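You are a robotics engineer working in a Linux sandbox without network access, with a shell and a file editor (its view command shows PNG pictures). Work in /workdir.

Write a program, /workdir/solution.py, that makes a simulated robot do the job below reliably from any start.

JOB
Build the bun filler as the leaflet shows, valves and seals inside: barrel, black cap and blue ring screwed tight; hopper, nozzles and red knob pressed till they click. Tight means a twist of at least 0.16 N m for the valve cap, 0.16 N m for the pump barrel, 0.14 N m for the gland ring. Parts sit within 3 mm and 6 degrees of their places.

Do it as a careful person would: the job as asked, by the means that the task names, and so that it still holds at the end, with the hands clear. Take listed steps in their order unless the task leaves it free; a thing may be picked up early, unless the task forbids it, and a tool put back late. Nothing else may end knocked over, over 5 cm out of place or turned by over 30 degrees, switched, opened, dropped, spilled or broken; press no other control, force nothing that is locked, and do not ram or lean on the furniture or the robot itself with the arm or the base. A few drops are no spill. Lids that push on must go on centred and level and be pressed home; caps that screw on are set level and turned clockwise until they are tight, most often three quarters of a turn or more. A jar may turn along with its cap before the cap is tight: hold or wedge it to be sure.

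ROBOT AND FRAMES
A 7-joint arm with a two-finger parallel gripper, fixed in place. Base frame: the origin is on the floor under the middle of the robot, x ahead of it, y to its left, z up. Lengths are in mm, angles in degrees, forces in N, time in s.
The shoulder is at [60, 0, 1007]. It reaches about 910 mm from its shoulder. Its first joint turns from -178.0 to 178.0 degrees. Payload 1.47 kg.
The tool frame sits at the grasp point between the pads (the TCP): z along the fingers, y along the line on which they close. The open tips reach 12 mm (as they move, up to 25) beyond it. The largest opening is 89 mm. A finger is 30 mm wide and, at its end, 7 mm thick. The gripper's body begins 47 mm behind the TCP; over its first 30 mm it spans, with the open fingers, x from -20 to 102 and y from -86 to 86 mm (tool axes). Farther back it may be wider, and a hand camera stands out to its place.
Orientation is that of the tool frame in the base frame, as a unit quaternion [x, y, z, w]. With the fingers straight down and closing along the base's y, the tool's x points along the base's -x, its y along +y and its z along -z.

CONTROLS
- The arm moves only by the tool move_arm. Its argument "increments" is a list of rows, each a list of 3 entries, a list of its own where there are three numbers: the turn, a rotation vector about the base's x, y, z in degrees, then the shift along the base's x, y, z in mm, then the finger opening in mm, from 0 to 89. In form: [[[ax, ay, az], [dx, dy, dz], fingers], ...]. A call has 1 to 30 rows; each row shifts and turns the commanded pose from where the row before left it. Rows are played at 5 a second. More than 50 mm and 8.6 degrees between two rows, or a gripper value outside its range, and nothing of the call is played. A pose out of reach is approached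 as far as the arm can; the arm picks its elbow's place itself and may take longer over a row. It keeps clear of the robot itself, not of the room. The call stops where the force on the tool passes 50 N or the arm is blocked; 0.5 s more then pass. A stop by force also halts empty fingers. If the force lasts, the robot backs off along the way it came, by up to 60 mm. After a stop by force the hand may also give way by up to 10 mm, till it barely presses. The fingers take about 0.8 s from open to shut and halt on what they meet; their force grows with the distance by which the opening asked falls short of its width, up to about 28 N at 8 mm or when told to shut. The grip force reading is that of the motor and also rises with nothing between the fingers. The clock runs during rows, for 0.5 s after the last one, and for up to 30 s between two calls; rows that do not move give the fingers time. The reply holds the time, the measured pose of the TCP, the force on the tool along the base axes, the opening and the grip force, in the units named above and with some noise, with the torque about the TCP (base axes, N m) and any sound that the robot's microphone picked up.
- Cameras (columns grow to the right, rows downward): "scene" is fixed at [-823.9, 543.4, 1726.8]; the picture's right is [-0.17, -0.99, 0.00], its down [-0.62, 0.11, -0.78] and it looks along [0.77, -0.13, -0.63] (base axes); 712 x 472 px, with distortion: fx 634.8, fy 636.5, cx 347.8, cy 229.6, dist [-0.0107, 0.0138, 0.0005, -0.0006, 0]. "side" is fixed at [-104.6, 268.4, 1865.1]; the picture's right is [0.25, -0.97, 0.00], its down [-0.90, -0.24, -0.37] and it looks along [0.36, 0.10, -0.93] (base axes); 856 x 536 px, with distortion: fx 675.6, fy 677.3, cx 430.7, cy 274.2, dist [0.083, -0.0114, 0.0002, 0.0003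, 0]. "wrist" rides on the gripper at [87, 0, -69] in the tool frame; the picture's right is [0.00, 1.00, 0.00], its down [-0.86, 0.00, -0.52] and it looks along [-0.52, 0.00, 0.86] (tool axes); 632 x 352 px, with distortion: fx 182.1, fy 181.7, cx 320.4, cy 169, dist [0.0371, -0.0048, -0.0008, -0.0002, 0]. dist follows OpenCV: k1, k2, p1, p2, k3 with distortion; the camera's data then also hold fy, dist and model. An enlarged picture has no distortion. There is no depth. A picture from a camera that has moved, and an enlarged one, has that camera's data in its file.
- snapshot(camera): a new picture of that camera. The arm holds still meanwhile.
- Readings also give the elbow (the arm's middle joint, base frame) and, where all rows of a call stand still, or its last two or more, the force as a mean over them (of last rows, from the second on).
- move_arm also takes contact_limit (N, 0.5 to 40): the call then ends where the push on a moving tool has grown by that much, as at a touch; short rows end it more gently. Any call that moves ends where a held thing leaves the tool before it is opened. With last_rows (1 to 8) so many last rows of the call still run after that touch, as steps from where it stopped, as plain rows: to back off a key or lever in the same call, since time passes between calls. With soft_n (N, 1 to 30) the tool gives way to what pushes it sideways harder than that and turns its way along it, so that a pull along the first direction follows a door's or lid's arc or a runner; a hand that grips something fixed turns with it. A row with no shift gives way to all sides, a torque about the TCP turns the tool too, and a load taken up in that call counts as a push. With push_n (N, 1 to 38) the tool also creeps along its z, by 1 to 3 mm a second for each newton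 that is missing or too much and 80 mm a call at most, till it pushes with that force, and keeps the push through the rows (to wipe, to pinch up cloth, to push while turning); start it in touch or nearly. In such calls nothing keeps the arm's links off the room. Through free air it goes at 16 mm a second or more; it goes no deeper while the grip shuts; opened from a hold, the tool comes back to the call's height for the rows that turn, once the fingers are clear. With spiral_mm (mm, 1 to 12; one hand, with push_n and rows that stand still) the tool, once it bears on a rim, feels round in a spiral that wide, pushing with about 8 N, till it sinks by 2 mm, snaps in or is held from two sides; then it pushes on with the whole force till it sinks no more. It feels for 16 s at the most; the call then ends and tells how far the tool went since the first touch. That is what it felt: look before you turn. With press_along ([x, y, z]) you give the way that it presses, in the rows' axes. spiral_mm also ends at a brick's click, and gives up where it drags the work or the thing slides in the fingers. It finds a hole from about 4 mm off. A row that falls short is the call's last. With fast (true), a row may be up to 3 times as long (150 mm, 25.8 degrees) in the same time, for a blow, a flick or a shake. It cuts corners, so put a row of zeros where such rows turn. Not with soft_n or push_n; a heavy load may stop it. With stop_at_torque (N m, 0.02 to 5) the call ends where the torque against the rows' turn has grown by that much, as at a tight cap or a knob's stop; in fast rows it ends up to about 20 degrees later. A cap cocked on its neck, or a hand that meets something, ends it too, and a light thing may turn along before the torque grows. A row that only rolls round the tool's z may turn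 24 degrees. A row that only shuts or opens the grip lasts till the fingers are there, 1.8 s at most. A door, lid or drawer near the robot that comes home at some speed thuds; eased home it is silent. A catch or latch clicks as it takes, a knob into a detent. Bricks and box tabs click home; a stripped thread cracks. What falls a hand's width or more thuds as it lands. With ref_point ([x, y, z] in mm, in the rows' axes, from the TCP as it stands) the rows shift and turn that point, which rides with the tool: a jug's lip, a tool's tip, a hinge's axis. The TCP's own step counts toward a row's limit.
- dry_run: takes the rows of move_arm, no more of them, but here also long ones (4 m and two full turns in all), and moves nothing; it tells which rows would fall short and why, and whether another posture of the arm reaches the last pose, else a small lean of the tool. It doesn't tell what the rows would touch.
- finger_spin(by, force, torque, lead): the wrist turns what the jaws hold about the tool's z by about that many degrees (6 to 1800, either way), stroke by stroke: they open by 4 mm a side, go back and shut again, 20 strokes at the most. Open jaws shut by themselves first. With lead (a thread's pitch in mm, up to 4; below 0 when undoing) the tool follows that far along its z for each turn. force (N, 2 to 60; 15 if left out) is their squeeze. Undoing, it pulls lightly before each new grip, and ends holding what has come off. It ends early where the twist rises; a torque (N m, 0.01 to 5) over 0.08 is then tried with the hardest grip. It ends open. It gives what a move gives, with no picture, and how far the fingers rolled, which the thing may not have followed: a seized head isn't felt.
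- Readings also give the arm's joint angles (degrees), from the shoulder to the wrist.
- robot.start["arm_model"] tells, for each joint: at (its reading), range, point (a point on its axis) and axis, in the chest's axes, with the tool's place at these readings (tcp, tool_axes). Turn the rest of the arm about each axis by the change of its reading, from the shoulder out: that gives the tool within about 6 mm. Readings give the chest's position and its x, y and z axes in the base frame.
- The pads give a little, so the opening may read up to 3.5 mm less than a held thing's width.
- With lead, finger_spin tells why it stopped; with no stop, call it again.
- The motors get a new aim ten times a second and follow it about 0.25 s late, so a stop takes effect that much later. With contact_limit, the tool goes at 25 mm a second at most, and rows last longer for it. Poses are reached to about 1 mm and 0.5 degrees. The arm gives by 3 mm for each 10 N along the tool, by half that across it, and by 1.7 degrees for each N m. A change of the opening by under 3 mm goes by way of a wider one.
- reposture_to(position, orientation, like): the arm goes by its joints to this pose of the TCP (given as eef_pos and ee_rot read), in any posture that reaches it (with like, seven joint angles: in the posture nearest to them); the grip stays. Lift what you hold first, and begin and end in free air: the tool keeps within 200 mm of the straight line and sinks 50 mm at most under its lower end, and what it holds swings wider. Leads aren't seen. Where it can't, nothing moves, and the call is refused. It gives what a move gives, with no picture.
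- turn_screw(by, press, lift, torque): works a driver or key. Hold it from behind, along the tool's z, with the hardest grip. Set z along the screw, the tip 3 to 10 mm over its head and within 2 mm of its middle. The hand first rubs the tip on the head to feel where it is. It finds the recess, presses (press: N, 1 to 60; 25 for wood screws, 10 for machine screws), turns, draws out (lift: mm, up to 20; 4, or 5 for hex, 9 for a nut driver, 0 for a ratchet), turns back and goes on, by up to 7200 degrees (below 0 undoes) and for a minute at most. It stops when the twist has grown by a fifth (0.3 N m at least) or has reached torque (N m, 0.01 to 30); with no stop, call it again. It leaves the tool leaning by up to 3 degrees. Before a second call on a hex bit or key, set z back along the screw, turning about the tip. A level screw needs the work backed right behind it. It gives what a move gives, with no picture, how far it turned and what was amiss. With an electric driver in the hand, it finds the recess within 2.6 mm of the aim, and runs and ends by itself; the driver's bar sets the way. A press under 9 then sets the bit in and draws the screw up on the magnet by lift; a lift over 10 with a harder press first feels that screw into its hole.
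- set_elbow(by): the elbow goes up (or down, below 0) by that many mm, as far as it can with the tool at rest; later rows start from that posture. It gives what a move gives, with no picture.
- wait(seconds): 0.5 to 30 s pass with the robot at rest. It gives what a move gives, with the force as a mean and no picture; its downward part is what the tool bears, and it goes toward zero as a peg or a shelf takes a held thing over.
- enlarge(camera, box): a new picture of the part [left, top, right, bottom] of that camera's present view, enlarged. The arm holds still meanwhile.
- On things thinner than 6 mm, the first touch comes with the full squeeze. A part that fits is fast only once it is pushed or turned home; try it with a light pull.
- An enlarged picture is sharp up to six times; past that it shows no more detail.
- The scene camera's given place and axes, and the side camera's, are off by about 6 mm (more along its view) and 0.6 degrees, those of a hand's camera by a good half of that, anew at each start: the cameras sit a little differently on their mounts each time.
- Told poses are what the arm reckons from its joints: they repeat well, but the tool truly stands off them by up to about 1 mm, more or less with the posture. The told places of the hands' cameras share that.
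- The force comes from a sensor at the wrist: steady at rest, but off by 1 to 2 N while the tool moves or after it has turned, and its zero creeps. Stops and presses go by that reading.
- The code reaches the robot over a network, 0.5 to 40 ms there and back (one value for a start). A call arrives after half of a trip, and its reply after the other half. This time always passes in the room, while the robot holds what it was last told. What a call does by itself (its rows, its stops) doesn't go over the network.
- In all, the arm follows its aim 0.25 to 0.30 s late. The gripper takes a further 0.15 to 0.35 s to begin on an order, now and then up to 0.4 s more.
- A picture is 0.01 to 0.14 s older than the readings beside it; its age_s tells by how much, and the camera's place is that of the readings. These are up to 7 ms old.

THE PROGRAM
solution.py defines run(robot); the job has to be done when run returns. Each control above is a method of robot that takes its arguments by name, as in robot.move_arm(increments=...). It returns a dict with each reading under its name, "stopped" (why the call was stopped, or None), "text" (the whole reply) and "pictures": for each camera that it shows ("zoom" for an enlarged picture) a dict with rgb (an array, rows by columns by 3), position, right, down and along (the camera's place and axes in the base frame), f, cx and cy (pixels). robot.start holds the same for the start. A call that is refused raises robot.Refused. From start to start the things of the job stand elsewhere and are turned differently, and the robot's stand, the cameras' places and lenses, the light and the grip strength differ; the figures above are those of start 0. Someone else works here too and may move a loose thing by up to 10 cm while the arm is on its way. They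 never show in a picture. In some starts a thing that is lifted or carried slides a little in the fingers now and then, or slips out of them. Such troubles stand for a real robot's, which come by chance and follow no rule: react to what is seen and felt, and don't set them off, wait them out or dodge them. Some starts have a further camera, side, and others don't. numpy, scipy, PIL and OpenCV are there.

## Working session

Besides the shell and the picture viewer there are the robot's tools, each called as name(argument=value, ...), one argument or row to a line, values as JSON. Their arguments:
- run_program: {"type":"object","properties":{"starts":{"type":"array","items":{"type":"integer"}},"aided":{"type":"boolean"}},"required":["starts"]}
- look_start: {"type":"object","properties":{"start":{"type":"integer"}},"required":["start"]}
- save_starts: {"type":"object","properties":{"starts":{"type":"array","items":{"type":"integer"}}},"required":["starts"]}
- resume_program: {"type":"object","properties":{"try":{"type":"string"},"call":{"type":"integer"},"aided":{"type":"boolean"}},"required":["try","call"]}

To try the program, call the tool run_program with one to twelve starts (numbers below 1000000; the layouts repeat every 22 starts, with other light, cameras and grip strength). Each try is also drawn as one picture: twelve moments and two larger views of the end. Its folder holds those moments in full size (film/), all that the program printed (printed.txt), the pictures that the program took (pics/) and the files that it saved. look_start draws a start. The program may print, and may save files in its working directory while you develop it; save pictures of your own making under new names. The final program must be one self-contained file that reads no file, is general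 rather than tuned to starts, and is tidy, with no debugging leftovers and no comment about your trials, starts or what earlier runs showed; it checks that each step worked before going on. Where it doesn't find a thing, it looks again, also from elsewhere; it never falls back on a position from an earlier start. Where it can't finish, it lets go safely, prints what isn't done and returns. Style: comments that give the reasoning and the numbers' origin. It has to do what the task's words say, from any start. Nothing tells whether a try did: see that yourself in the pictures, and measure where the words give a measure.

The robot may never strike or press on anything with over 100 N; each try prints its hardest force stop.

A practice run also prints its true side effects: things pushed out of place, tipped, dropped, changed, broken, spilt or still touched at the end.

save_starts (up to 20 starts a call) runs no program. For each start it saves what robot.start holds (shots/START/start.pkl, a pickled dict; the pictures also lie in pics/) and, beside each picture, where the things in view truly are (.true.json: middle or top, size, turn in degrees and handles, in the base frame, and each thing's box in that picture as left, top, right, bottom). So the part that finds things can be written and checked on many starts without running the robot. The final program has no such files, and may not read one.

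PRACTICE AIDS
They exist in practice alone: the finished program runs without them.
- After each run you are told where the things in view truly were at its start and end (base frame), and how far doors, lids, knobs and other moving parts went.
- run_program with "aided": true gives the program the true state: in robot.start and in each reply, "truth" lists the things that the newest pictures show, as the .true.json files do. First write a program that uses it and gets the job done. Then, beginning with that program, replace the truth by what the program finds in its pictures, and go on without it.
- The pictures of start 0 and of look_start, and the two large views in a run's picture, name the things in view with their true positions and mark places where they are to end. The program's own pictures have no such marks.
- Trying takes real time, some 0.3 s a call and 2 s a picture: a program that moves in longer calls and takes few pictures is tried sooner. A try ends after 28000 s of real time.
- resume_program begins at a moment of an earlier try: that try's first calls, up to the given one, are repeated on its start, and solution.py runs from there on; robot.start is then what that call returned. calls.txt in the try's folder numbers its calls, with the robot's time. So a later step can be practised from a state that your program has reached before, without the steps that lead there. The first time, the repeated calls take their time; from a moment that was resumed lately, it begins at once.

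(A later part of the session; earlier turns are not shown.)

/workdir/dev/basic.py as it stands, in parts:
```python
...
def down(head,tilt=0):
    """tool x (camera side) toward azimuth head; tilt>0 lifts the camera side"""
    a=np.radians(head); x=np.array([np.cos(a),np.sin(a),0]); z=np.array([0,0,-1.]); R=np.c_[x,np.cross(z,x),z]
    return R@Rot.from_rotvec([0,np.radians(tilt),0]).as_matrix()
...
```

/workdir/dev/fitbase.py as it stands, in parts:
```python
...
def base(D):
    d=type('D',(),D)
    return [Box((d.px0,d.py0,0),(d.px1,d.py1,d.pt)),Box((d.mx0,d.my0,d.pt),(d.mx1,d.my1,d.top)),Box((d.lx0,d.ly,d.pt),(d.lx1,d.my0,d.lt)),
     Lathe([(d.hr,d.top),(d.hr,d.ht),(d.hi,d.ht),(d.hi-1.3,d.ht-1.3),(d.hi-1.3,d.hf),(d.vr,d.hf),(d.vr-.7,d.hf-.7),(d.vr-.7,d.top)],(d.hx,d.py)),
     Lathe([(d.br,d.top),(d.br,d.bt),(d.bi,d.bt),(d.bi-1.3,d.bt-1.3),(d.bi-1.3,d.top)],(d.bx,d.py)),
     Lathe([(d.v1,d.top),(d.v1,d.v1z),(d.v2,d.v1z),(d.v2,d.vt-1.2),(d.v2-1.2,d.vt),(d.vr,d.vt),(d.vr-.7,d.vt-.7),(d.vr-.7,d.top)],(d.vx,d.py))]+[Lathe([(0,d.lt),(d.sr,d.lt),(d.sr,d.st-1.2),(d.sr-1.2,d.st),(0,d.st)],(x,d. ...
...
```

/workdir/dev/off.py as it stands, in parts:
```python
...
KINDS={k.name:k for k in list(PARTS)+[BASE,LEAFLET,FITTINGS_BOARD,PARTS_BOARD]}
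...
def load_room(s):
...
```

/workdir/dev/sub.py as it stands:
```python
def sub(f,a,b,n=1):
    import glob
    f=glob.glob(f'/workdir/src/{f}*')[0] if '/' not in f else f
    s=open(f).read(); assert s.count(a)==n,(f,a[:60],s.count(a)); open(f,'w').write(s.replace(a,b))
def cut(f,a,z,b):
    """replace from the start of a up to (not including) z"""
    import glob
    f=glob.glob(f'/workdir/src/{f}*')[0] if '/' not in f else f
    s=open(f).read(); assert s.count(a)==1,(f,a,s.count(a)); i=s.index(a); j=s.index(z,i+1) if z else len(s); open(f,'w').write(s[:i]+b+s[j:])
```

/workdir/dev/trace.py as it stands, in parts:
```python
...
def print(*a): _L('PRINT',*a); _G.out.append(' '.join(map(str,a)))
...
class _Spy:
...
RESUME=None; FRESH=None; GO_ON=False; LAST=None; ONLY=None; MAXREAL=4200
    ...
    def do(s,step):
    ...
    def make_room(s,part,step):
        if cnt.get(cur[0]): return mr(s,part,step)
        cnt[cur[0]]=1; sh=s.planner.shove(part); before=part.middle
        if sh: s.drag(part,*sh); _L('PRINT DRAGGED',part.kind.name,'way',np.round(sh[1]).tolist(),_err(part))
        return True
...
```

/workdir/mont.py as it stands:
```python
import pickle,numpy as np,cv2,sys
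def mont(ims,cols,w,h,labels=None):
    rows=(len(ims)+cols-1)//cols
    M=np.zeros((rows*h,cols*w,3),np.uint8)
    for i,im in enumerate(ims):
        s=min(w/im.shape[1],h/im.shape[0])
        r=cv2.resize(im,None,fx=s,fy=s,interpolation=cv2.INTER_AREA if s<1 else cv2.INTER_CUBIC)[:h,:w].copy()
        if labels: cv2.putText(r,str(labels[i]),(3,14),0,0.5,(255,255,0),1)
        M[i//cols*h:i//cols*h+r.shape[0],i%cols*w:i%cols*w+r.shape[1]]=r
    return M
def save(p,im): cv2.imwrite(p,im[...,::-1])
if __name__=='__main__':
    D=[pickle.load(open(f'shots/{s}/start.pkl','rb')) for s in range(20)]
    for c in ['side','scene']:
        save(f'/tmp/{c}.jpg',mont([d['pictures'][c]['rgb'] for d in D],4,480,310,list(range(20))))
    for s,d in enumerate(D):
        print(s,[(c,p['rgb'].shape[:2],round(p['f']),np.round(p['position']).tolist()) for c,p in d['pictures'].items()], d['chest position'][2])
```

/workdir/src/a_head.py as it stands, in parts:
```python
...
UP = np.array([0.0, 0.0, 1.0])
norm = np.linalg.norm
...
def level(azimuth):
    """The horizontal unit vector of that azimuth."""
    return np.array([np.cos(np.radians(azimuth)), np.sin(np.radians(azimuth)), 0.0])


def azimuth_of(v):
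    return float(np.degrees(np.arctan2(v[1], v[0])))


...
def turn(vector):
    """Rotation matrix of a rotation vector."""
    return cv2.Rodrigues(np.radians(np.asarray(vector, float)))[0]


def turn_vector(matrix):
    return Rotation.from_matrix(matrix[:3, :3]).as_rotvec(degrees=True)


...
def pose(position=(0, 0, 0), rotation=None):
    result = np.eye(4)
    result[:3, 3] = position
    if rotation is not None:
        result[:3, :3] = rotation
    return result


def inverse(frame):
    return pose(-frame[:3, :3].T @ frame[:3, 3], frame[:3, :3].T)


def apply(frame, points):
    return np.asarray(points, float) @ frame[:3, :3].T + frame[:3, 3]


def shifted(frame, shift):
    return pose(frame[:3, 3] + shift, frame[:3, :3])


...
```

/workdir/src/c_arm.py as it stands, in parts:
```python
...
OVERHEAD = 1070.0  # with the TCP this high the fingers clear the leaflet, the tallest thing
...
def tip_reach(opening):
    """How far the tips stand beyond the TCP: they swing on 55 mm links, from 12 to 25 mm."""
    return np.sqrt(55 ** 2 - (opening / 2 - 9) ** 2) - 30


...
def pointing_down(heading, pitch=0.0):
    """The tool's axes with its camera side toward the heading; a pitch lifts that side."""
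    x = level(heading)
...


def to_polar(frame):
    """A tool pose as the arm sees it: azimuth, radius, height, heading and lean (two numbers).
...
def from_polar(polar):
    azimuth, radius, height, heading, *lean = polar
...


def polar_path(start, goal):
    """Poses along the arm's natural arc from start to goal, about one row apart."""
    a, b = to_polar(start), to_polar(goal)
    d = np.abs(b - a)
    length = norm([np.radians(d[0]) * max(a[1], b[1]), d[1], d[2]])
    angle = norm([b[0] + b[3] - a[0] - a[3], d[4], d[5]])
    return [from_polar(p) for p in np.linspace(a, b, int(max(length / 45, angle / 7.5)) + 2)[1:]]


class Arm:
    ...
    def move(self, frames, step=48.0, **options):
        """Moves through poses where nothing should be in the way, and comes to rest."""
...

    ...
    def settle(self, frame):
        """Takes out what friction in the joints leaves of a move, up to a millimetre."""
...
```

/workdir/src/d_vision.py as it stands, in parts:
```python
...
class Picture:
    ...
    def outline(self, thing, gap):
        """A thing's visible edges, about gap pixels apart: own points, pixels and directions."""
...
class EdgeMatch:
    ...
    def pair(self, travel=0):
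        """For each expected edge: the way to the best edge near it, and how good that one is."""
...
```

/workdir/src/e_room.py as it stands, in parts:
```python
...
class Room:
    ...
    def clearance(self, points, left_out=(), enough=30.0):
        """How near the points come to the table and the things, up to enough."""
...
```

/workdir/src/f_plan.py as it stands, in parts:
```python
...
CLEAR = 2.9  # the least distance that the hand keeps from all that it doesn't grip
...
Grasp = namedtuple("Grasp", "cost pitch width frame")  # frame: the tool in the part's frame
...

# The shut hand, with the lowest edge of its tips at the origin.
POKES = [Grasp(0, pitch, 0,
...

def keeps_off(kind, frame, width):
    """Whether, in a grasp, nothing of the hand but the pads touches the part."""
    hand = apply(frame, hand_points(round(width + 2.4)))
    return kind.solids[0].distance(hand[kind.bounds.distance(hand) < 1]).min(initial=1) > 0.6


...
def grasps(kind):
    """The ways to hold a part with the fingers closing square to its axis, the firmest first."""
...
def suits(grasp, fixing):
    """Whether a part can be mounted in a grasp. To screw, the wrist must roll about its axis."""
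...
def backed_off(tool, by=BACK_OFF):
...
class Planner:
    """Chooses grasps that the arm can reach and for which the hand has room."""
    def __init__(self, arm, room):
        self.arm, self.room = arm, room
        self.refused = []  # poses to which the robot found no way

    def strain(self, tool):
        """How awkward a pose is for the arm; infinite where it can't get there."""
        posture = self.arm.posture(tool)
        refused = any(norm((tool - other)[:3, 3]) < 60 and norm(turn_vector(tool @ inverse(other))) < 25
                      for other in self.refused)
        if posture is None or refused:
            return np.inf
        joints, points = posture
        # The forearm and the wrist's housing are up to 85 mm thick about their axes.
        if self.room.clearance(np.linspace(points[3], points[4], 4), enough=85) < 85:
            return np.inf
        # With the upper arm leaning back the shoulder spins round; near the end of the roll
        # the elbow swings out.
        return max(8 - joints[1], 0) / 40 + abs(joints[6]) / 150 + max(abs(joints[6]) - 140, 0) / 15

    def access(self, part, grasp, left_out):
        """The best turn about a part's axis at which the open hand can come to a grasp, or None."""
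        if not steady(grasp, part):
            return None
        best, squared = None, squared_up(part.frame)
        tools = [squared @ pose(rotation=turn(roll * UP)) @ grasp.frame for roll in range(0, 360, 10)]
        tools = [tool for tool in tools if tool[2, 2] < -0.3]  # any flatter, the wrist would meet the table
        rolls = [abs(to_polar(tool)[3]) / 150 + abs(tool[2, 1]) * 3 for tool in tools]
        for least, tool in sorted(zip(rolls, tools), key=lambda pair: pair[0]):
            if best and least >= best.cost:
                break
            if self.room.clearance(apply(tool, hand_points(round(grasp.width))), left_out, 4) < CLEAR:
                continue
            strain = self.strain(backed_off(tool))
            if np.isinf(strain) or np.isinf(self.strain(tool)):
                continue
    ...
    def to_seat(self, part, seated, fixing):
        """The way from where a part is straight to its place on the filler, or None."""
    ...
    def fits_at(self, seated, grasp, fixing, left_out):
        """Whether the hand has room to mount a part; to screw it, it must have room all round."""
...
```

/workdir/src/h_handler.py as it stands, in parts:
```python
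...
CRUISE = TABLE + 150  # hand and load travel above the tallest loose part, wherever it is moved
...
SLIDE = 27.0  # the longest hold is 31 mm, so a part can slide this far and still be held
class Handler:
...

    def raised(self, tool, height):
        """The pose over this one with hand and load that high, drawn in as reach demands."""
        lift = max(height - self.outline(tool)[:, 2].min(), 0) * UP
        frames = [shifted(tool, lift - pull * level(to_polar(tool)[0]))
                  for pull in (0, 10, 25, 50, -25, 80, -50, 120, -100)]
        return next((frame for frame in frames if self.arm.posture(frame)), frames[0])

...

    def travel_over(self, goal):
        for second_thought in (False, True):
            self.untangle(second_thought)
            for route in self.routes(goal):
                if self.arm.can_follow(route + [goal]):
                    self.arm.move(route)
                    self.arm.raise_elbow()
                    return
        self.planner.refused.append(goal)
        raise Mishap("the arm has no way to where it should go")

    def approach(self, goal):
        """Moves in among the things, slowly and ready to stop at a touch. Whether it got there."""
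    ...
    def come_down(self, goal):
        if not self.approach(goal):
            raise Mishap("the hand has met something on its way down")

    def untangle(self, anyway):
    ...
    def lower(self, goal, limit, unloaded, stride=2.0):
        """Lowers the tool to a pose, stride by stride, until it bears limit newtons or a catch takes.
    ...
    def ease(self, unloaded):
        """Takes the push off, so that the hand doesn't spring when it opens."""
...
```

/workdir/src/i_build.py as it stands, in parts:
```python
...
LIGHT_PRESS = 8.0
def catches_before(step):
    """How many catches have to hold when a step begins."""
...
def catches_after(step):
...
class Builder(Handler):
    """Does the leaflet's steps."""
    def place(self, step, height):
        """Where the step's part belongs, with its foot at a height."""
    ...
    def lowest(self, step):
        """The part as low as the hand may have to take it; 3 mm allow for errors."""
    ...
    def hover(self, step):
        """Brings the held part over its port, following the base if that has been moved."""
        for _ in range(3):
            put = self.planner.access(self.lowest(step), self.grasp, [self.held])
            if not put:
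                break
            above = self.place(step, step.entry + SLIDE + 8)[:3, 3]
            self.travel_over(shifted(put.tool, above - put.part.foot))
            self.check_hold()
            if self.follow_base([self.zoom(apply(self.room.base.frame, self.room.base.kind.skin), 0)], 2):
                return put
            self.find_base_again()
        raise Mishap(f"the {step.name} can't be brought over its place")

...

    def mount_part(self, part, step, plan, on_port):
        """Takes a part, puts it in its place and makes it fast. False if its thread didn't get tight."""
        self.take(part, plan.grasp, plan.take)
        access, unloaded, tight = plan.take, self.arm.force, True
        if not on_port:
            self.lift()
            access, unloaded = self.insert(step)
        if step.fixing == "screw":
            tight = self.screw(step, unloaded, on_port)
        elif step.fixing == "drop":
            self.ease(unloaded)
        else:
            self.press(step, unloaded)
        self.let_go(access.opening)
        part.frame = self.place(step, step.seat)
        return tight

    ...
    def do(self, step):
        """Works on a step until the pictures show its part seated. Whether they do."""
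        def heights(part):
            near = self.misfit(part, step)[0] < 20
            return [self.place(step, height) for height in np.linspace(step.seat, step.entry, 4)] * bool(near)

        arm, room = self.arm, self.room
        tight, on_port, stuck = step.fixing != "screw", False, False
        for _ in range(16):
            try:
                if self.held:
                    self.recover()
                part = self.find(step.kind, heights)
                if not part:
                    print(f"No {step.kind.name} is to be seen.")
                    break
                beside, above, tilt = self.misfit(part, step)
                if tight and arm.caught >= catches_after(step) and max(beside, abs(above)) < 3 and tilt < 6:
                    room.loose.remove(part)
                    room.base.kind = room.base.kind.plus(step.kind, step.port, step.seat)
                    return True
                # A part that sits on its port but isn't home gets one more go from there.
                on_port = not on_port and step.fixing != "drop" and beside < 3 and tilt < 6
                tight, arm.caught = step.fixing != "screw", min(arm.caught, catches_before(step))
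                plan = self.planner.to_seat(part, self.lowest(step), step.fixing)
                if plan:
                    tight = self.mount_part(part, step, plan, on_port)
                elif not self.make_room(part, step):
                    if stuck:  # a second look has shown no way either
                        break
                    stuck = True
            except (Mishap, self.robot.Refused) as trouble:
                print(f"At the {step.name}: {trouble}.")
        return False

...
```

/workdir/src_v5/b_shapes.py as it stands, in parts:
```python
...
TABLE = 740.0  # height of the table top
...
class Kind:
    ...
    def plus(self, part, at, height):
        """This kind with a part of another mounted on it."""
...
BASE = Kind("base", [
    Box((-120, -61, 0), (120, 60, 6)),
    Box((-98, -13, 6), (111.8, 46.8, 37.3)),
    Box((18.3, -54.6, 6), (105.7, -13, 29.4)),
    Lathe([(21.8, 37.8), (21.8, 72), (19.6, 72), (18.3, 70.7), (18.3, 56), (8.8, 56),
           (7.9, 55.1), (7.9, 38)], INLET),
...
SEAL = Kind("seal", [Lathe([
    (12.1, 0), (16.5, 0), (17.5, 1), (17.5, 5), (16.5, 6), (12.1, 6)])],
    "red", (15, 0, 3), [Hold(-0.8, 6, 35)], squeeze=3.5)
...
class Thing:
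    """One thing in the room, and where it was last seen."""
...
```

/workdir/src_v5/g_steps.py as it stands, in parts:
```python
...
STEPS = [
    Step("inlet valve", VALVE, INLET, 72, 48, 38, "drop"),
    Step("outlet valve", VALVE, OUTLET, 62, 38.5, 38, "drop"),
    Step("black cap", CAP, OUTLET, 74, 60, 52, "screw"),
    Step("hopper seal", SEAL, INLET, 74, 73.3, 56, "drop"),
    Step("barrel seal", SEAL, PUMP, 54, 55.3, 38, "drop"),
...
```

View /tmp/m.jpg

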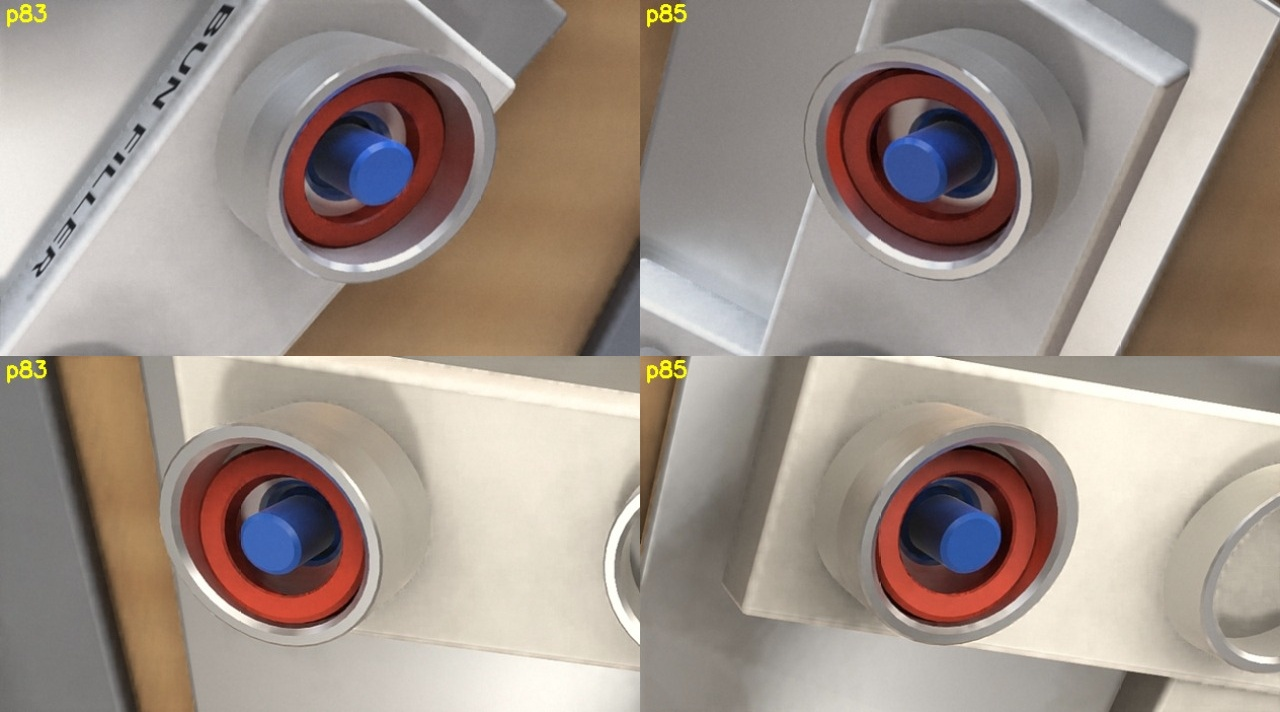

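```bash
cd /workdir && ./Q 020_start68 | grep -A4 "tilt 6.9" | cut -c1-150; ./L 030_start146 750 850 | grep -v " m [0-9]" | cut -c1-200 | head -50; tail -16 runs/030_start146/printed.txt | sort | uniq -c
```

```text
304 fit#44 inspect seal score 0.00 foot [310.3,446.5,780.3] tilt 6.9 ERR [54.5,66.6,-15.2] true tilt 0
304 PRINT The seal isn't where it was; looking for it.
310 > find_parts ('seal',[]) cpu 0.1
373 > find_parts ('seal',[]) cpu 1.4
437 > find_parts ('seal',[]) cpu 1.5
753   fit#113 inspect nozzle pics [180,182] score 0.63 moved [0.4,0.1,-0.1] foot [508.8,391.3,759.2] tilt 96.8 
753  > to_seat None
753  > aside p-40 w12 tilt 0 g[22.4,0.0,40.4] c7.1 take [37.0,603.0,777.0,102.0,56.0,11.0] o28 c1.4 put [38.0,605.0,788.0,-68.0,37.0,15.0] o28 c0.3
757   fit#114 take nozzle pics [184] score 0.63 moved [0.7,-0.3,-0.1] foot [509.5,391.0,759.3] tilt 97.0 
764   fit#115 check_hold nozzle pics [185] score 0.61 moved [-0.0,-0.3,-0.4] foot [517.9,381.6,783.4] tilt 2.2 
764  > check_hold in hand [-1.1,-0.0,1.1] axis [1.7,0.4,-1.3]
770  > lower short 3.2 off [-0.3,0.3]
780   fit#116 inspect nozzle pics [186,188] score 0.56 moved [0.7,-0.6,-0.0] foot [520.6,379.8,748.3] tilt 0.3 
780  > to_seat p3 w7 tilt 0 g[-1.3,0.0,88.5] c3.9 take [40.0,595.0,837.0,0.0,-0.0,-3.0] o23 c0.0 put [60.0,708.0,856.0,0.0,0.0,-3.0] o23 c0.6 cpu 35.1
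784   fit#117 take nozzle pics [190] score 0.66 moved [0.1,-0.3,-0.0] foot [520.8,379.4,748.3] tilt 0.3 
790   fit#118 check_hold nozzle pics [191] score 0.67 moved [0.3,-0.0,-0.2] foot [379.1,542.3,989.6] tilt 0.4 
790  > check_hold in hand [-0.2,0.3,-0.1] axis [0.1,0.0,-0.0]
791   fit#119 hover base pics [192] score 0.67 moved [0.5,-0.4,0.0] foot [406.2,562.4,740.0] tilt 0.0 
792 PRINT At the first nozzle: the hand has met something on its way down.
797   fit#120 check_hold nozzle pics [193] score 0.60 moved [-0.9,-0.6,-0.1] foot [517.0,377.4,783.8] tilt 1.8 
797  > check_hold in hand [-2.1,-0.1,-0.1] axis [1.5,0.4,0.1]
804  > lower short 3.0 off [0.2,0.0]
806  > recover None
814   fit#121 inspect nozzle pics [194,196] score 0.57 moved [-0.0,-0.2,0.8] foot [520.1,380.2,748.8] tilt 0.4 
814  > to_seat p3 w7 tilt 0 g[-1.3,0.0,88.5] c3.9 take [40.0,595.0,837.0,-0.0,0.0,-3.0] o23 c0.0 put [59.0,708.0,856.0,-0.0,-0.0,-3.0] o23 c0.6 cpu 37.1
818   fit#122 take nozzle pics [198] score 0.66 moved [-0.1,0.3,-0.0] foot [520.1,380.6,748.8] tilt 0.4 
825   fit#123 check_hold nozzle pics [199] score 0.66 moved [-0.2,-0.0,-0.3] foot [379.3,542.5,989.3] tilt 0.9 
825  > check_hold in hand [-0.2,-0.6,0.1] axis [0.3,0.6,-0.0]
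826   fit#124 hover base pics [200] score 0.67 moved [-0.0,-0.2,0.0] foot [406.1,562.2,740.0] tilt 0.0 
827 PRINT At the first nozzle: the hand has met something on its way down.
832   fit#125 check_hold nozzle pics [201] score 0.57 moved [-1.6,-0.8,0.2] foot [514.6,378.0,784.1] tilt 3.6 
832  > check_hold in hand [-3.9,-1.3,-0.4] axis [3.2,1.1,0.2]
838  > lower short 3.5 off [-0.1,0.3]
840  > recover None
848   fit#126 inspect nozzle pics [202,204] score 0.57 moved [-0.5,-0.8,-0.7] foot [519.4,380.1,747.8] tilt 0.6 
848  > to_seat p3 w7 tilt 0 g[-1.3,0.0,88.5] c3.9 take [40.0,595.0,836.0,-0.0,1.0,-3.0] o23 c0.0 put [59.0,708.0,856.0,0.0,0.0,-3.0] o23 c0.6 cpu 35.2
      1 16 lines; Not done: first nozzle, second nozzle.
```

```bash
cd /workdir && ./L 030_start146 688 700 | grep "to_seat" | cut -c1-200; ./L 030_start146 787 796 | grep -v fit# | cut -c1-260; grep "cont=6.*!!" runs/030_start146/log.txt | cut -c1-130 | head -14; grep -h "to_seat" runs/0*_start{58,80,102}/log.txt 2>/dev/null | grep "w[789] \|w1[0-3] " | tail -4 | cut -c1-200; ls runs/030_start146/film; python dev/fits.py 030_start146 p192 119
```

```text
688  > to_seat p3 w7 tilt 0 g[-1.3,0.0,88.5] c3.9 take [22.0,662.0,836.0,-0.0,0.0,-3.0] o23 c0.0 put [60.0,708.0,856.0,0.0,0.0,-3.0] o23 c0.6 cpu 36.5
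787 m 6 cont=10 [518.9,378.8,861.6] F [0.1,0.1,-0.4] w 7.2 27.9
789 m 11 [378.8,541.2,1078.0] F [-0.3,-0.1,-0.4] w 7.2 28.3
790  > check_hold in hand [-0.2,0.3,-0.1] axis [0.1,0.0,-0.0]
792 m 30 cont=6 [393.0,565.4,1013.7] F [0.3,0.5,0.7] w 7.2 28.0 !! TOUCH
792 PRINT At the first nozzle: the hand has met something on its way down.
794 m 9 [517.9,377.7,1077.5] F [0.5,-0.1,-0.2] w 7.2 27.5
795 m 30 cont=6 [518.5,378.0,930.4] F [-0.1,-0.1,-0.2] w 7.2 27.9
796 m 14 cont=6 [518.0,378.1,872.3] F [0.0,0.0,-0.5] w 7.2 28.0
 792 1313.6     . move_a 30 cont=6 [393.0, 565.4, 1013.7] F [0.3, 0.5, 0.7] w 7.2 28.0 q [53, 37, 10, 58, -6, 81, 3] !! stopped in
 827 1391.3     . move_a 30 cont=6 [393.6, 563.9, 1014.0] F [-0.1, 0.3, 0.9] w 7.2 27.4 q [52, 37, 12, 58, -8, 81, 3] !! stopped i
 861 1468.9     . move_a 30 cont=6 [394.0, 563.7, 1012.9] F [0.2, 0.4, 1.1] w 7.2 28.2 q [50, 37, 14, 58, -9, 81, 4] !! stopped in
 896 1548.5     . move_a 30 cont=6 [394.3, 563.6, 1014.2] F [0.2, 0.2, 1.2] w 7.2 27.6 q [48, 37, 18, 59, -11, 81, 5] !! stopped i
 930 1625.5     . move_a 30 cont=6 [392.9, 564.3, 1016.1] F [0.4, 0.2, 1.7] w 6.8 27.7 q [48, 37, 19, 58, -12, 82, 5] !! stopped i
 962 1700.6     . move_a 30 cont=6 [393.6, 564.5, 1014.2] F [0.1, 0.1, 1.1] w 7.2 27.6 q [47, 37, 21, 58, -13, 81, 5] !! stopped i
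 997 1776.8     . move_a 30 cont=6 [393.6, 565.1, 1014.0] F [0.3, 0.3, 0.3] w 7.2 27.6 q [47, 38, 21, 57, -13, 82, 6] !! stopped i
1033 1854.5     . move_a 30 cont=6 [394.1, 565.1, 1014.2] F [0.4, 0.1, 0.6] w 7.2 27.2 q [47, 38, 22, 57, -13, 82, 6] !! stopped i
1066 1929.8     . move_a 30 cont=6 [394.8, 564.5, 1013.9] F [0.4, 0.2, 1.0] w 7.2 27.5 q [47, 39, 22, 56, -14, 83, 6] !! stopped i
1102 2007.0     . move_a 30 cont=6 [393.7, 563.6, 1016.4] F [0.3, 0.1, 0.9] w 6.8 28.0 q [46, 38, 22, 58, -14, 82, 6] !! stopped i
1135 2082.3     . move_a 30 cont=6 [394.5, 564.5, 1013.3] F [0.1, 0.2, 0.8] w 7.2 27.8 q [46, 39, 22, 57, -14, 83, 6] !! stopped i
1169 2158.4     . move_a 30 cont=6 [393.3, 564.6, 1013.1] F [0.0, 0.3, 0.6] w 7.2 27.8 q [46, 38, 22, 57, -14, 83, 6] !! stopped i
1206 2237.1     . move_a 30 cont=6 [394.2, 564.7, 1013.2] F [0.2, -0.2, 0.6] w 7.2 27.7 q [46, 39, 22, 57, -14, 83, 6] !! stopped 
  85  122.7  > to_seat p0 w12 tilt 0 g[0.0, 0.0, 49.9] c0.0 take [25.0, 440.0, 790.0, 0.0, -0.0, 0.0] o28 c0.1 put [54.0, 618.0, 838.0, 0.0, 0.0, 0.0] o28 c0.4 cpu 0.3
 135  172.3  > to_seat p0 w12 tilt 0 g[0.0, 0.0, 49.9] c0.0 take [10.0, 619.0, 790.0, -0.0, 0.0, 0.0] o28 c0.0 put [65.0, 690.0, 829.0, -0.0, 0.0, 0.0] o28 c0.3 cpu 0.2
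 518 1068.0  > to_seat p0 w12 tilt 0 g[0.0, 0.0, 118.9] c0.0 take [31.0, 665.0, 868.0, -0.0, 0.0, 0.0] o28 c0.0 put [61.0, 655.0, 904.0, -0.0, 0.0, 0.0] o28 c0.2 cpu 0.9
00_0s.png
01_38s.png
02_131s.png
03_206s.png
04_333s.png
05_490s.png
06_736s.png
07_1034s.png
08_1372s.png
09_1696s.png
10_1987s.png
11_2264s.png
```

View /workdir/runs/030_start146/film.png

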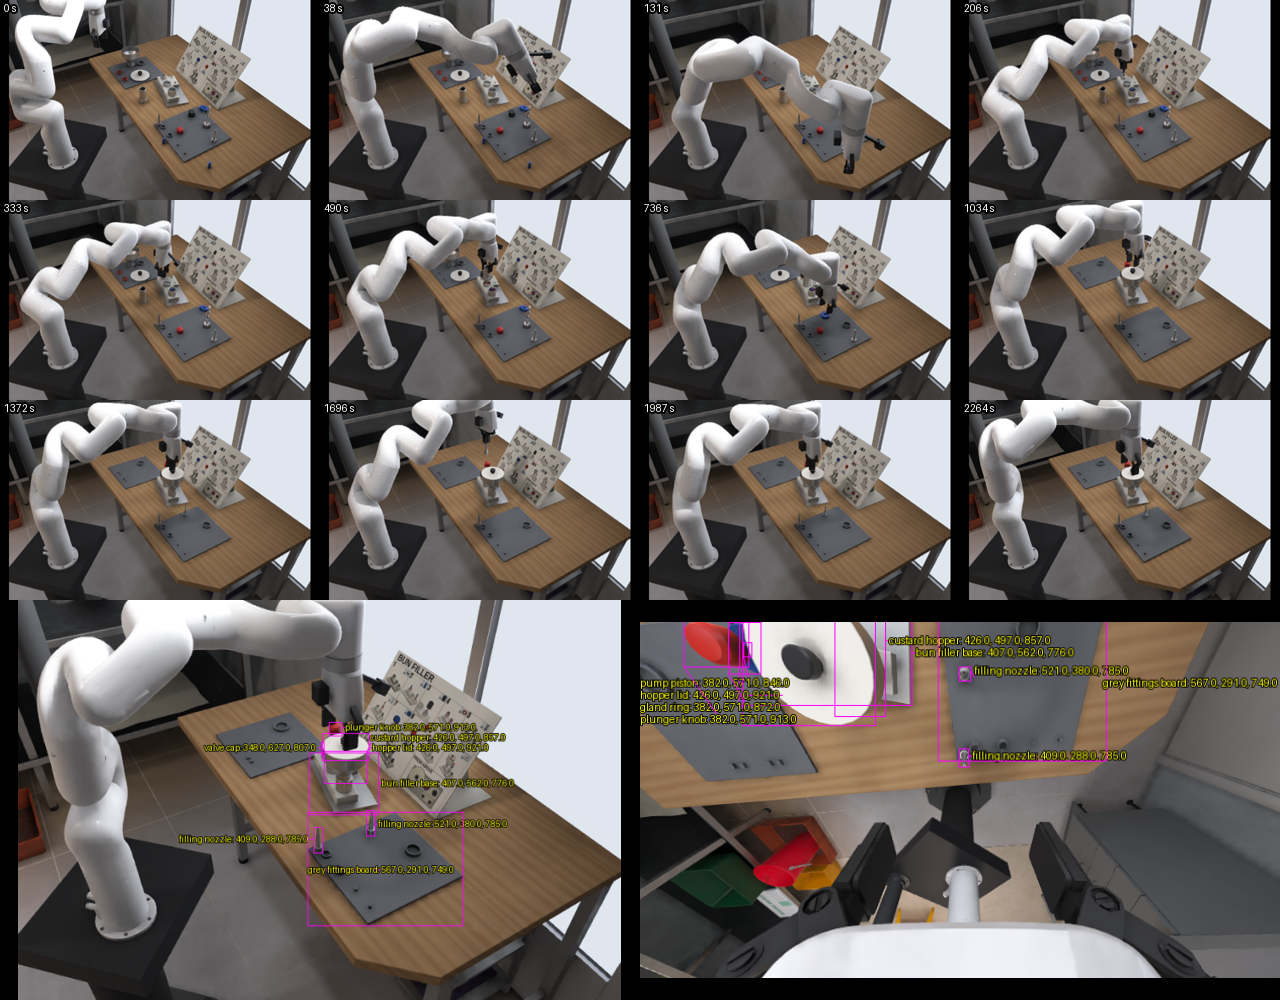

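```bash
cd /workdir && cat dev/off.py | cut -c1-220; sed -n 1,30p dev/test_fallplan.py | cut -c1-220; grep -n "states.pkl" -B8 dev/trace.py | cut -c1-240 | head -30; grep -n "_wrap\|raised" dev/trace.py | cut -c1-260 | head
```

```text
"""offline harness: exec the sources, load collected runs"""
import glob,pickle,sys,time,os
os.environ.setdefault('OMP_NUM_THREADS','1'); os.environ.setdefault('OPENBLAS_NUM_THREADS','1')
sys.path.insert(0,'/workdir')
from mont import mont,save
for _f in sorted(glob.glob('/workdir/src/*.py')): exec(compile(open(_f).read(),_f,'exec'))
NAMES={'bun filler base':BASE,'poppet valve':VALVE,'sealing ring':SEAL,'pump piston':PISTON,'hopper lid':LID,'filling nozzle':NOZZLE,'valve cap':CAP,'pump barrel':BARREL,'gland ring':GLAND,'plunger knob':KNOB,'custard ho
def rundir(s): return sorted(glob.glob(f'/workdir/runs/0[01][089]_start{s}'))[-1]
def load(s):
    d=rundir(s); S=pickle.load(open(d+'/shots.pkl','rb')); st,T=pickle.load(open(d+'/start.pkl','rb'))
    return S,st,T
def told_of(z): return pose(z['position'],Rotation.from_matrix(np.c_[z['right'],z['down'],z['along']]).as_matrix())
def pics(S,tag,mount): return [Picture(z,told_of(z),mount,[Thing(hand_in_view(round(z['w'])),z['tool'])]) for z in S if z['cam']=='wrist' and z['tag']==tag]
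def draw(p,things,scale=1,others=(),col=(0,255,0)):
    im=cv2.resize(p.rgb.clip(0,255).astype(np.uint8),None,fx=scale,fy=scale,interpolation=cv2.INTER_CUBIC)
    for t in things:
        if p.project(t.middle)[1]<20: continue
        pts,px,_=p.outline(t,5/scale); ok=p.sees(apply(t.frame,pts),[o for o in others if o is not t])
        for u,v in (px[ok]+.5)*scale-.5: im[int(round(v)),int(round(u))]=col
    return im
KINDS={k.name:k for k in list(PARTS)+[BASE,LEAFLET,FITTINGS_BOARD,PARTS_BOARD]}
_k=BASE
for _i,_s in enumerate(STEPS): KINDS[f'base{_i+1}']=_k=_k.plus(_s.kind,_s.port,_s.seat)
def load_room(s):
    tab,th=pickle.load(open(f'/workdir/dev/room{s}.pkl','rb')); room=Room(); room.table=tab
    th=[Thing(KINDS[n],f) for n,f in th]; room.base=th[0]; room.furniture=th[1:4]; room.loose=th[4:]
    for t in room.loose:
        a=angle_between(t.axis,UP)
        if a<5 or a>170: t.frame=pose([*t.middle[:2],room.ground(t.middle[None])[0]+7*(t.kind is SEAL)])
        else:
            p=apply(t.frame,t.kind.skin); t.frame=shifted(t.frame,max(0,740-p[:,2].min())*UP)
    class R: pass
    r=R(); r.start=pickle.load(open(rundir(s)+'/start.pkl','rb'))[0]
    return room,Arm(r),r
def topdown(room,extra=()):
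    im=np.full((560,600,3),255,np.uint8); P=lambda p:(((np.asarray(p)[...,:2]+[200,250])/2*[1,-1]+[0,559]).astype(int))
    cv2.polylines(im,[cv2.convexHull(P(room.table))],True,(200,150,100))
    for r in (400,715): cv2.circle(im,tuple(P(SHOULDER)),r//2,(200,200,200))
    C={'blue':(0,0,255),'red':(255,0,0),'dark':(0,0,0),'neutral':(0,150,150),'grey':(190,190,190),'pale':(220,200,120)}
    for t in room.things:
        q=P(apply(t.frame,t.kind.skin)); q=q[(q>=0).all(1)&(q<[600,560]).all(1)]; im[q[:,1],q[:,0]]=C[t.kind.colour]
        if t.kind in PARTS and t.axis[2]<.99: cv2.arrowedLine(im,tuple(P(t.middle)),tuple(P(t.middle+80*unit(t.axis*[1,1,0]))),(255,0,255))
    for e in extra:
        q=P(e); q=q[(q>=0).all(1)&(q<[600,560]).all(1)]; im[q[:,1],q[:,0]]=(0,200,0)
    return im
def state(run,k,lay):
    st=pickle.load(open(f'/workdir/runs/{run}/states.pkl','rb'))[0][k]
    room,arm,r=load_room(44+lay); f=lambda L:[Thing(KINDS[n],F) for n,F in L]
    room.table=st['table']; room.base=Thing(BASE,st['base']); room.furniture=f(st['furniture']); room.loose=f(st['loose'])
    r.start=dict(r.start); r.start.update(st['start']); return room,Arm(r)
__name__='x'; exec(open('/workdir/dev/falls.py').read())
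def show(p): return f'p{p.grasp.pitch}'
for r in sys.argv[1:]:
    r,*only=r.split('.'); R=Run('021_start'+r); L=pickle.load(open(f'/workdir/dev/fallen{r}.pkl','rb')); out=[]
    for j,(n,F,sc) in enumerate(L):
        kind=KINDS[n]; room,arm=R.room(R.ST[0]); part=Thing(kind,F)
        if only and str(j) not in only: continue
        if sc<.52 or min(norm(t.middle-part.middle) for t in room.loose if t.kind is kind)<4: continue
        if kind is SEAL and part.axis[2]<0: part.frame=part.frame@turned_about(kind.middle,turn([0,180,0]))
        i=max(i for i,s in enumerate(STEPS) if s.kind is kind); step=STEPS[i]; room.base.kind=KINDS[f'base{i}']
        room.loose=[part]+[t for t in room.loose if t.kind in [s.kind for s in STEPS[i+1:]]]; room.bed(part); pl=Planner(arm,room)
        part.frame=shifted(part.frame,max(0,740-apply(part.frame,kind.skin)[:,2].min())*UP)
        seated=Thing(kind,room.base.frame@pose((*step.port,step.rest if step.fixing=='drop' else step.seat-3)))
        o=f'{j}{n.split()[-1]}{angle_between(part.axis,UP):.0f}@{part.middle[2]-740:.0f}r{to_polar(part.frame)[1]:.0f}:'
        for k in range(5):
            p=pl.to_seat(part,seated,step.fixing)
            if p: o+=show(p); break
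            for ah,(t,sp) in product((False,True),pl.hindrances(part,seated,step.fixing)):
                t0=time.time(); p=pl.aside(t,sp,ah)
                if p: o+=('' if t is part else t.kind.name)+f'M(w{p.grasp.width:.0f} c{p.grasp.cost:.1f} {time.time()-t0:.0f}s)'*ah+show(p)+'>'; t.frame=p.put.part.frame; break
            else:
                t0=time.time(); sh=pl.shove(part)
                if not sh: o+='STUCK'; break
                o+=f'D({sh[1].round()[:2]} {to_polar(sh[0]).round()[2:]} {time.time()-t0:.0f}s)>'; part.frame=shifted(part.frame,sh[1])
                if not sh[1].any():
                    kn=apply(part.frame,33*UP); f=resting(LID,154,35,azimuth_of(sh[0][:3,3]-part.foot)+90); part.frame=shifted(f,[*(kn-apply(f,33*UP))[:2],*room.ground(kn[None])])
        else: o+='LOOP'
        if k or 'STUCK' in o: out.append(o)
    print(r,' '.join(out),flush=True)
67-    _pickle.dump(dict(png=cv2.imencode('.jpg',z['rgb'],[cv2.IMWRITE_JPEG_QUALITY,96,cv2.IMWRITE_JPEG_SAMPLING_FACTOR,0x111111])[1],f=z['f'],cx=z['cx'],cy=z['cy'],told=p.told,w=s.arm.width,load=s.held and (s.held.kind.name,p.screens[1].fr
68-    return p
69-Handler.photograph=_photo
70-def _state(b): 
71-    f=lambda L:[(t.kind.name,t.frame) for t in L]
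72-    return dict(table=b.room.table,base=b.room.base.frame,furniture=f(b.room.furniture),loose=f(b.room.loose),caught=b.arm.caught,mount=b.mount.copy(),offset=b.offset,lens=b.lens,opening=b.arm.opening,n=_G.n,start={k:v for k,v in b.robot
73-_do0=Builder.do; _STATES={}
74-def _do(s,step):
75:    _L('==== STEP',STEPS.index(step),step.name); _STATES[STEPS.index(step)]=_state(s); _pickle.dump((_STATES,_FITS),open('states.pkl','wb')); r=_do0(s,step)
--
84-Handler.__init__=_init
85-_run0=run
86-RESUME=None; FRESH=None; GO_ON=False; LAST=None; ONLY=None; MAXREAL=4200
87-def run(robot):
88-    _G.log=open('log.txt','w'); _G.picf=open('pics.pkl','wb'); spy=_Spy(robot); _G.t0=t0=_time.time()
89-    try:
90-        if RESUME:
91-            K={k.name:k for k in list(PARTS)+[BASE,LEAFLET,FITTINGS_BOARD,PARTS_BOARD]}; f=lambda L:[Thing(K[n],F) for n,F in L]
92:            st=_pickle.load(open(f'/workdir/runs/{RESUME[0]}/states.pkl','rb'))[0][RESUME[1]]
93-            spy.start=dict(robot.wait(seconds=0.5)); spy.start.update(st['start'],pictures={'wrist':st['lens']}); b=Builder(spy); r=b.room; _G.n=st['n']+1
94-            r.table=st['table']; r.base=Thing(BASE,st['base']); r.furniture=f(st['furniture']); r.loose=f(st['loose']); b.arm.caught=st['caught']; b.mount[:]=st['mount']; b.offset=st['offset']; b.arm.opening=st['opening']; b.surveys=1
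95-            for step in STEPS[:RESUME[1]]: r.base.kind=r.base.kind.plus(step.kind,step.port,step.seat)
96-            for step in STEPS[RESUME[1]:LAST]:
97-                if not b.do(step): break
98-        else:
99-            if FRESH:
100:                st=_pickle.load(open(f'/workdir/runs/{FRESH}/states.pkl','rb'))[0][0]
--
105-                    r.loose=[Thing(K[n],F,sc) for n,F,sc in _pickle.load(open(f'/workdir/dev/fallen{FRESH[-2:]}.pkl','rb')) if sc>.5]
106-                Handler.get_to_know_room=know
47:def _wrap(cls,name,show=None):
57:_wrap(Planner,'to_seat',_pl); _wrap(Planner,'aside',_pl)
58:_wrap(Room,'find_parts',lambda s,r,k,*a:(k.name,[(_r(t.middle,0),round(angle_between(t.axis,UP)),round(float(t.score),2)) for t in r])); _wrap(Room,'find_fixture')
59:for _n in ('inspect','check_neighbours','calibrate','take','set_down'): _wrap(Handler,_n)
60:_wrap(Handler,'check_hold',lambda s,r,*a:f'in hand {_r(s.in_hand[:3,3]-inverse(s.grasp.frame)[:3,3])} axis {_r(np.degrees(s.in_hand[:3,2]-inverse(s.grasp.frame)[:3,2]))}')
61:_wrap(Handler,'lower',lambda s,r,*a:f'short {r:.1f} off {_r((s.arm.tool-a[0])[:2,3])}'); _wrap(Handler,'table_azimuth',lambda s,r:r)
62:for _n in ('hover','line_up'): _wrap(Builder,_n)
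63:for _n in ('screw','recover','resists_pull'): _wrap(Builder,_n,lambda s,r,*a:r)
161:_wrap(Planner,'shove',lambda s,r,*a:r and (_r(to_polar(r[0]),0),_r(r[1],0)))
```

```bash
cd /workdir && python - <<'E'
exec(open('dev/sub.py').read())
sub('c_','''def polar_path(start, goal):
    """Poses along the arm's natural arc from start to goal, about one row apart."""''','''def polar_path(start, goal, step=45.0):
    """Poses along the arm's natural arc from start to goal, at most a step or a row's turn apart."""''')
sub('c_','max(length / 45, angle / 7.5)','max(length / step, angle / 7.5)')
cut('h_','    def raised(self, tool, height):','    def travel_over(','''    def raised(self, tool, height, strict=False):
        """The pose over this one with hand and load that high, drawn in or leant as reach demands.

        strict: the way between the two has to be free; if none is, the answer is None.
        """
        def lifted(frame):
            return shifted(frame, max(height - self.outline(frame)[:, 2].min(), 0) * UP)

        out, least = level(to_polar(tool)[0]), self.clearance(tool, CLEAR) - 1.5
        for lean, pull in product((0, 10, 20, 30), (0, 10, 25, 50, -25, 80, -50, 120, -100)):
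            frame = lifted(pose(tool[:3, 3] - pull * out, turn(lean * np.cross(out, UP)) @ tool[:3, :3]))
            way = polar_path(tool, frame, 8) * strict
            # The more a way slants, the more room it needs, since the load may have slid down.
            needed = least + np.linspace(0, min(abs(pull) / 5 + lean, 12), len(way))
            if self.arm.posture(frame) and all(self.clearance(*pair) >= pair[1] for pair in zip(way, needed)):
                return frame
        return None if strict else lifted(tool)

    def routes(self, goal):
        """Ways from here, over all things, to a pose above the goal; the lowest come first."""
        for strict, detour in product((True, False), (False, True)):
            for height in np.arange(CRUISE, OVERHEAD, 30):
                first, last = (self.raised(end, height, strict) for end in (self.arm.tool, goal))
                if first is None or last is None:
                    break
                # The detour has the fingers straight down at half reach, where the arm is at ease.
                azimuth, _, z, heading, *_ = (to_polar(first) + to_polar(last)) / 2
                middle = from_polar([azimuth, 540, z, heading, 0, 0]) if detour else first
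                route = [first] + polar_path(first, middle) * detour + polar_path(middle, last)
                if (all(self.clearance(frame, 20) >= 20 for frame in route)
                        and not (strict and any(self.arm.posture(frame) is None for frame in route))):
                    yield route
                    break

''')
sub('h_','''        if not self.approach(goal):
            raise Mishap''','''        if not self.approach(goal):
            self.planner.bumped.append(goal)
            raise Mishap''')
sub('f_','''        self.refused = []  # poses to which the robot found no way
''','''        self.refused = []  # poses to which the robot found no way
        self.bumped = []  # poses on the way to which the hand touched something
''')
cut('f_','''        posture = self.arm.posture(tool)
        refused''','        joints, points = posture','''        def count(poses):
            return sum(norm((tool - other)[:3, 3]) < 60 and norm(turn_vector(tool @ inverse(other))) < 25
                       for other in poses)

        posture = self.arm.posture(tool)
        if posture is None or count(self.refused):
            return np.inf
''')
sub('f_','''        return max(8 - joints[1], 0) / 40 + abs(joints[6]) / 150 + max(abs(joints[6]) - 140, 0) / 15
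''','''        roll = abs(joints[6])
        return max(8 - joints[1], 0) / 40 + roll / 150 + max(roll - 140, 0) / 15 + count(self.bumped)
''')
cut('f_','# The shut hand, with the lowest','def keeps_off','''
def on_edge(pitch, opening):
    """The hand at a pitch, with the lowest edges of its fingertips at the origin."""
    edge = pose((15.5 * np.sign(pitch), 0, -tip_reach(opening)))
    return Grasp(0, pitch, opening, pose(rotation=pointing_down(0, pitch)) @ edge)


POKES = [on_edge(pitch, 0) for pitch in (0, 20, -20, 40)]
# The fingers don't fit into a socket, but their corners do. This far apart they pass the
# valve's stem with 2 mm to spare and bear on the seal, 10 mm down, with 3 mm each.
STRADDLE = 16.0
TAMPS = [on_edge(pitch, STRADDLE) for pitch in (45, -45, 35, -35)]


''')
sub('f_','''    def access(self, part, grasp, left_out):
        """The best turn about a part's axis at which the open hand can come to a grasp, or None."""
''','''    def access(self, part, grasp, left_out, closing=None):
        """The best turn about a part's axis at which the open hand can come to a grasp, or None.

        closing: a direction within 20 degrees of which the fingers have to close.
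        """
''')
sub('f_','''        rolls = [abs(to_polar(tool)[3])''','''        tools = [tool for tool in tools if closing is None or abs(tool[:3, 1] @ closing) > 0.94]
        rolls = [abs(to_polar(tool)[3])''')
sub('i_','''            above = self.place(step, step.entry + SLIDE + 8)[:3, 3]
            self.travel_over(shifted(put.tool, above - put.part.foot))
''','''            above = shifted(put.tool, self.place(step, step.entry + SLIDE + 8)[:3, 3] - put.part.foot)
            self.travel_over(above)
''')
sub('i_',''', 0)], 2):
                return put
''',''', 0)], 2):
                self.come_down(above)
                return put
''')
sub('i_','''    def mount_part(self''','''    def tamp(self, seal, step):
        """Presses a seal flat that lies askew in its socket, with a fingertip on its high side."""
        arm, slope = self.arm, level(azimuth_of(seal.axis))
        top = max(apply(seal.frame, SEAL.skin)[:, 2].max() - TABLE, step.entry) + 5
        over = Thing(SEAL, self.place(step, top))
        access = next(filter(None, (self.planner.access(over, tamp, [seal], slope) for tamp in TAMPS)), None)
        if not access:
            return self.make_room(seal, step)
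        arm.opening = STRADDLE
        self.travel_over(access.tool)
        self.come_down(access.tool)
        arm.settle(access.tool)
        unloaded = arm.force
        self.lower(shifted(access.tool, (step.seat - top) * UP), 1.5 * LIGHT_PRESS, unloaded, 1.2)
        self.ease(unloaded)
        arm.move([shifted(access.tool, 25 * UP)], step=4)
        return True

    def mount_part(self''')
cut('i_','''                if tight and arm.caught >=''','''            except (Mishap, self.robot.Refused)''','''                # A seal can wedge at any tilt, and the pictures tell that to a degree or two.
                askew = step.kind is SEAL and beside < 4 and above < 20 and max(above, tilt) > 3
                seated = max(beside, abs(above)) < 3 and tilt < 6 and not askew
                if seated and tight and arm.caught >= catches_after(step):
                    room.loose.remove(part)
                    room.base.kind = room.base.kind.plus(step.kind, step.port, step.seat)
                    return True
                # A part that sits on its port but isn't home gets one more go from there.
                on_port = not on_port and step.fixing != "drop" and beside < 3 and tilt < 6
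                tight, arm.caught = step.fixing != "screw", min(arm.caught, catches_before(step))
                if askew and self.tamp(part, step):
                    continue
                plan = self.planner.to_seat(part, self.lowest(step), step.fixing)
                if plan:
                    tight = self.mount_part(part, step, plan, on_port)
                elif not self.make_room(part, step):
                    if stuck:  # a second look has shown no way either
                        break
                    stuck = True
''')
sub('i_','''        if not access:
            return self.make_room(seal, step)
''','''        if not access:
            return False
''')
sub('i_','''"""Presses a seal flat that lies askew in its socket, with a fingertip on its high side."""''','''"""Presses the high side of a seal down that lies askew in its socket. Whether the hand had room."""''')
sub('i_','''        tight, on_port, stuck = step.fixing != "screw", False, False
''','''        tight, on_port, stuck = step.fixing != "screw", False, False
        self.planner.bumped.clear()
''')
sub('/workdir/dev/trace.py','''            for step in STEPS[RESUME[1]:LAST]:''','''            if HOOK: HOOK(b)
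            for step in STEPS[RESUME[1]:LAST]:''')
sub('/workdir/dev/trace.py','RESUME=None; FRESH','HOOK=None; RESUME=None; FRESH')
open('dev/trace.py','a').write('''

def in_port(b):
    step=STEPS[RESUME[1]]; [t for t in b.room.loose if t.kind is step.kind][0].frame=b.place(step,step.seat)
''')
E
cat > dev/test_legs.py <<'E'
"""offline: the legs at every port on every layout"""
exec(open('/workdir/dev/off.py').read())
class FA(Arm):
    tool=None; width=10
for lay in map(int,sys.argv[1:]):
    room,arm0,r=load_room(44+lay); b=Builder.__new__(Builder); b.room=room; b.arm=arm=FA(r); b.planner=Planner(arm,room); out=[]; t0=time.time()
    for i,step in enumerate(STEPS):
        room.base.kind=KINDS[f'base{i}'] if i else BASE
        part=[t for t in room.loose if t.kind is step.kind][0]
        for g in grasps(step.kind):
            put=suits(g,step.fixing) and b.planner.fits_at(b.lowest(step),g,step.fixing,[part]) and b.planner.access(b.lowest(step),g,[part])
            if put: break
        room.loose.remove(part)
        if not put: out.append(f'{i}:noput'); continue
        b.held=part; b.in_hand=inverse(g.frame); arm.width=g.width
        az,rad,*_=to_polar(part.frame); arm.tool=from_polar([az,min(rad,640),850+g.frame[2,3],0,0,0])
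        above=shifted(put.tool,b.place(step,step.entry+SLIDE+8)[:3,3]-put.part.foot)
        for tag in 'du':
            if tag=='u':
                b.held=None; room.base.kind=KINDS[f'base{i+1}']; arm.width=put.opening; above,arm.tool=arm.tool,backed_off(put.tool)
            rt=next(b.routes(above),None)
            if rt is None: out.append(f'{i}{tag}:NOROUTE'); continue
            lo,hi=(above,rt[-1]) if tag=='d' else (arm.tool,rt[0])
            c=min(b.clearance(f) for f in polar_path(lo,hi,3)); d=(to_polar(hi)-to_polar(lo)).round()
            if c<8 or abs(d[1])>30 or abs(d[4:]).max()>1: out.append(f'{i}{tag}:c{c:.1f}/{b.clearance(lo):.0f} r{d[1]:.0f} z{d[2]:.0f} l{d[5]:.0f}')
        if step.kind is SEAL:
            room.base.kind=KINDS[f'base{i}']; over=Thing(SEAL,b.place(step,step.entry+5))
            n=[next((t.pitch for t in TAMPS if b.planner.access(over,t,[],level(a))),None) for a in range(0,180,30)]
            if any(x!=45 for x in n): out.append(f'{i}tamp{n}')
    print(lay,f'{time.time()-t0:.0f}s',' | '.join(out),flush=True)
E
nproc; seq 0 19 | timeout 560 xargs -P 4 -n 1 python dev/test_legs.py 2>&1 | sort -n | cut -c1-420
```

```text
2
0 72s 4tamp[45, 45, 45, 45, 45, 35]
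1 68s 4tamp[45, 45, 45, 45, 45, 35]
2 76s 4tamp[45, 45, 45, 45, 45, 35]
3 64s 3tamp[45, 45, 45, 45, 45, 35] | 4tamp[45, 45, 45, 45, 45, 35]
4 67s 3tamp[45, 45, 45, 45, 45, None] | 4tamp[45, 45, 45, 45, 45, None]
5 55s 4tamp[45, 45, 45, 45, 45, None]
6 64s 
7 64s 4tamp[45, 45, 45, 45, 35, 45]
8 67s 
9 63s 
10 65s 4tamp[45, 45, 45, 45, 45, 35]
11 67s 
12 76s 
13 75s 
14 129s 3tamp[45, 45, 45, 45, 45, None] | 4tamp[45, 45, 45, 45, 45, None] | 11d:c17.5/17 r-10 z172 l-10 | 12d:c21.7/21 r-50 z142 l-0
15 73s 
16 76s 3tamp[45, 45, 45, 45, 45, None] | 4tamp[45, 45, 45, 45, 45, 35]
17 70s 3tamp[45, 45, 45, 45, 45, None]
18 67s 3tamp[45, 45, 45, 45, 45, None]
19 36s 3tamp[45, 45, 45, 45, 45, None]
```

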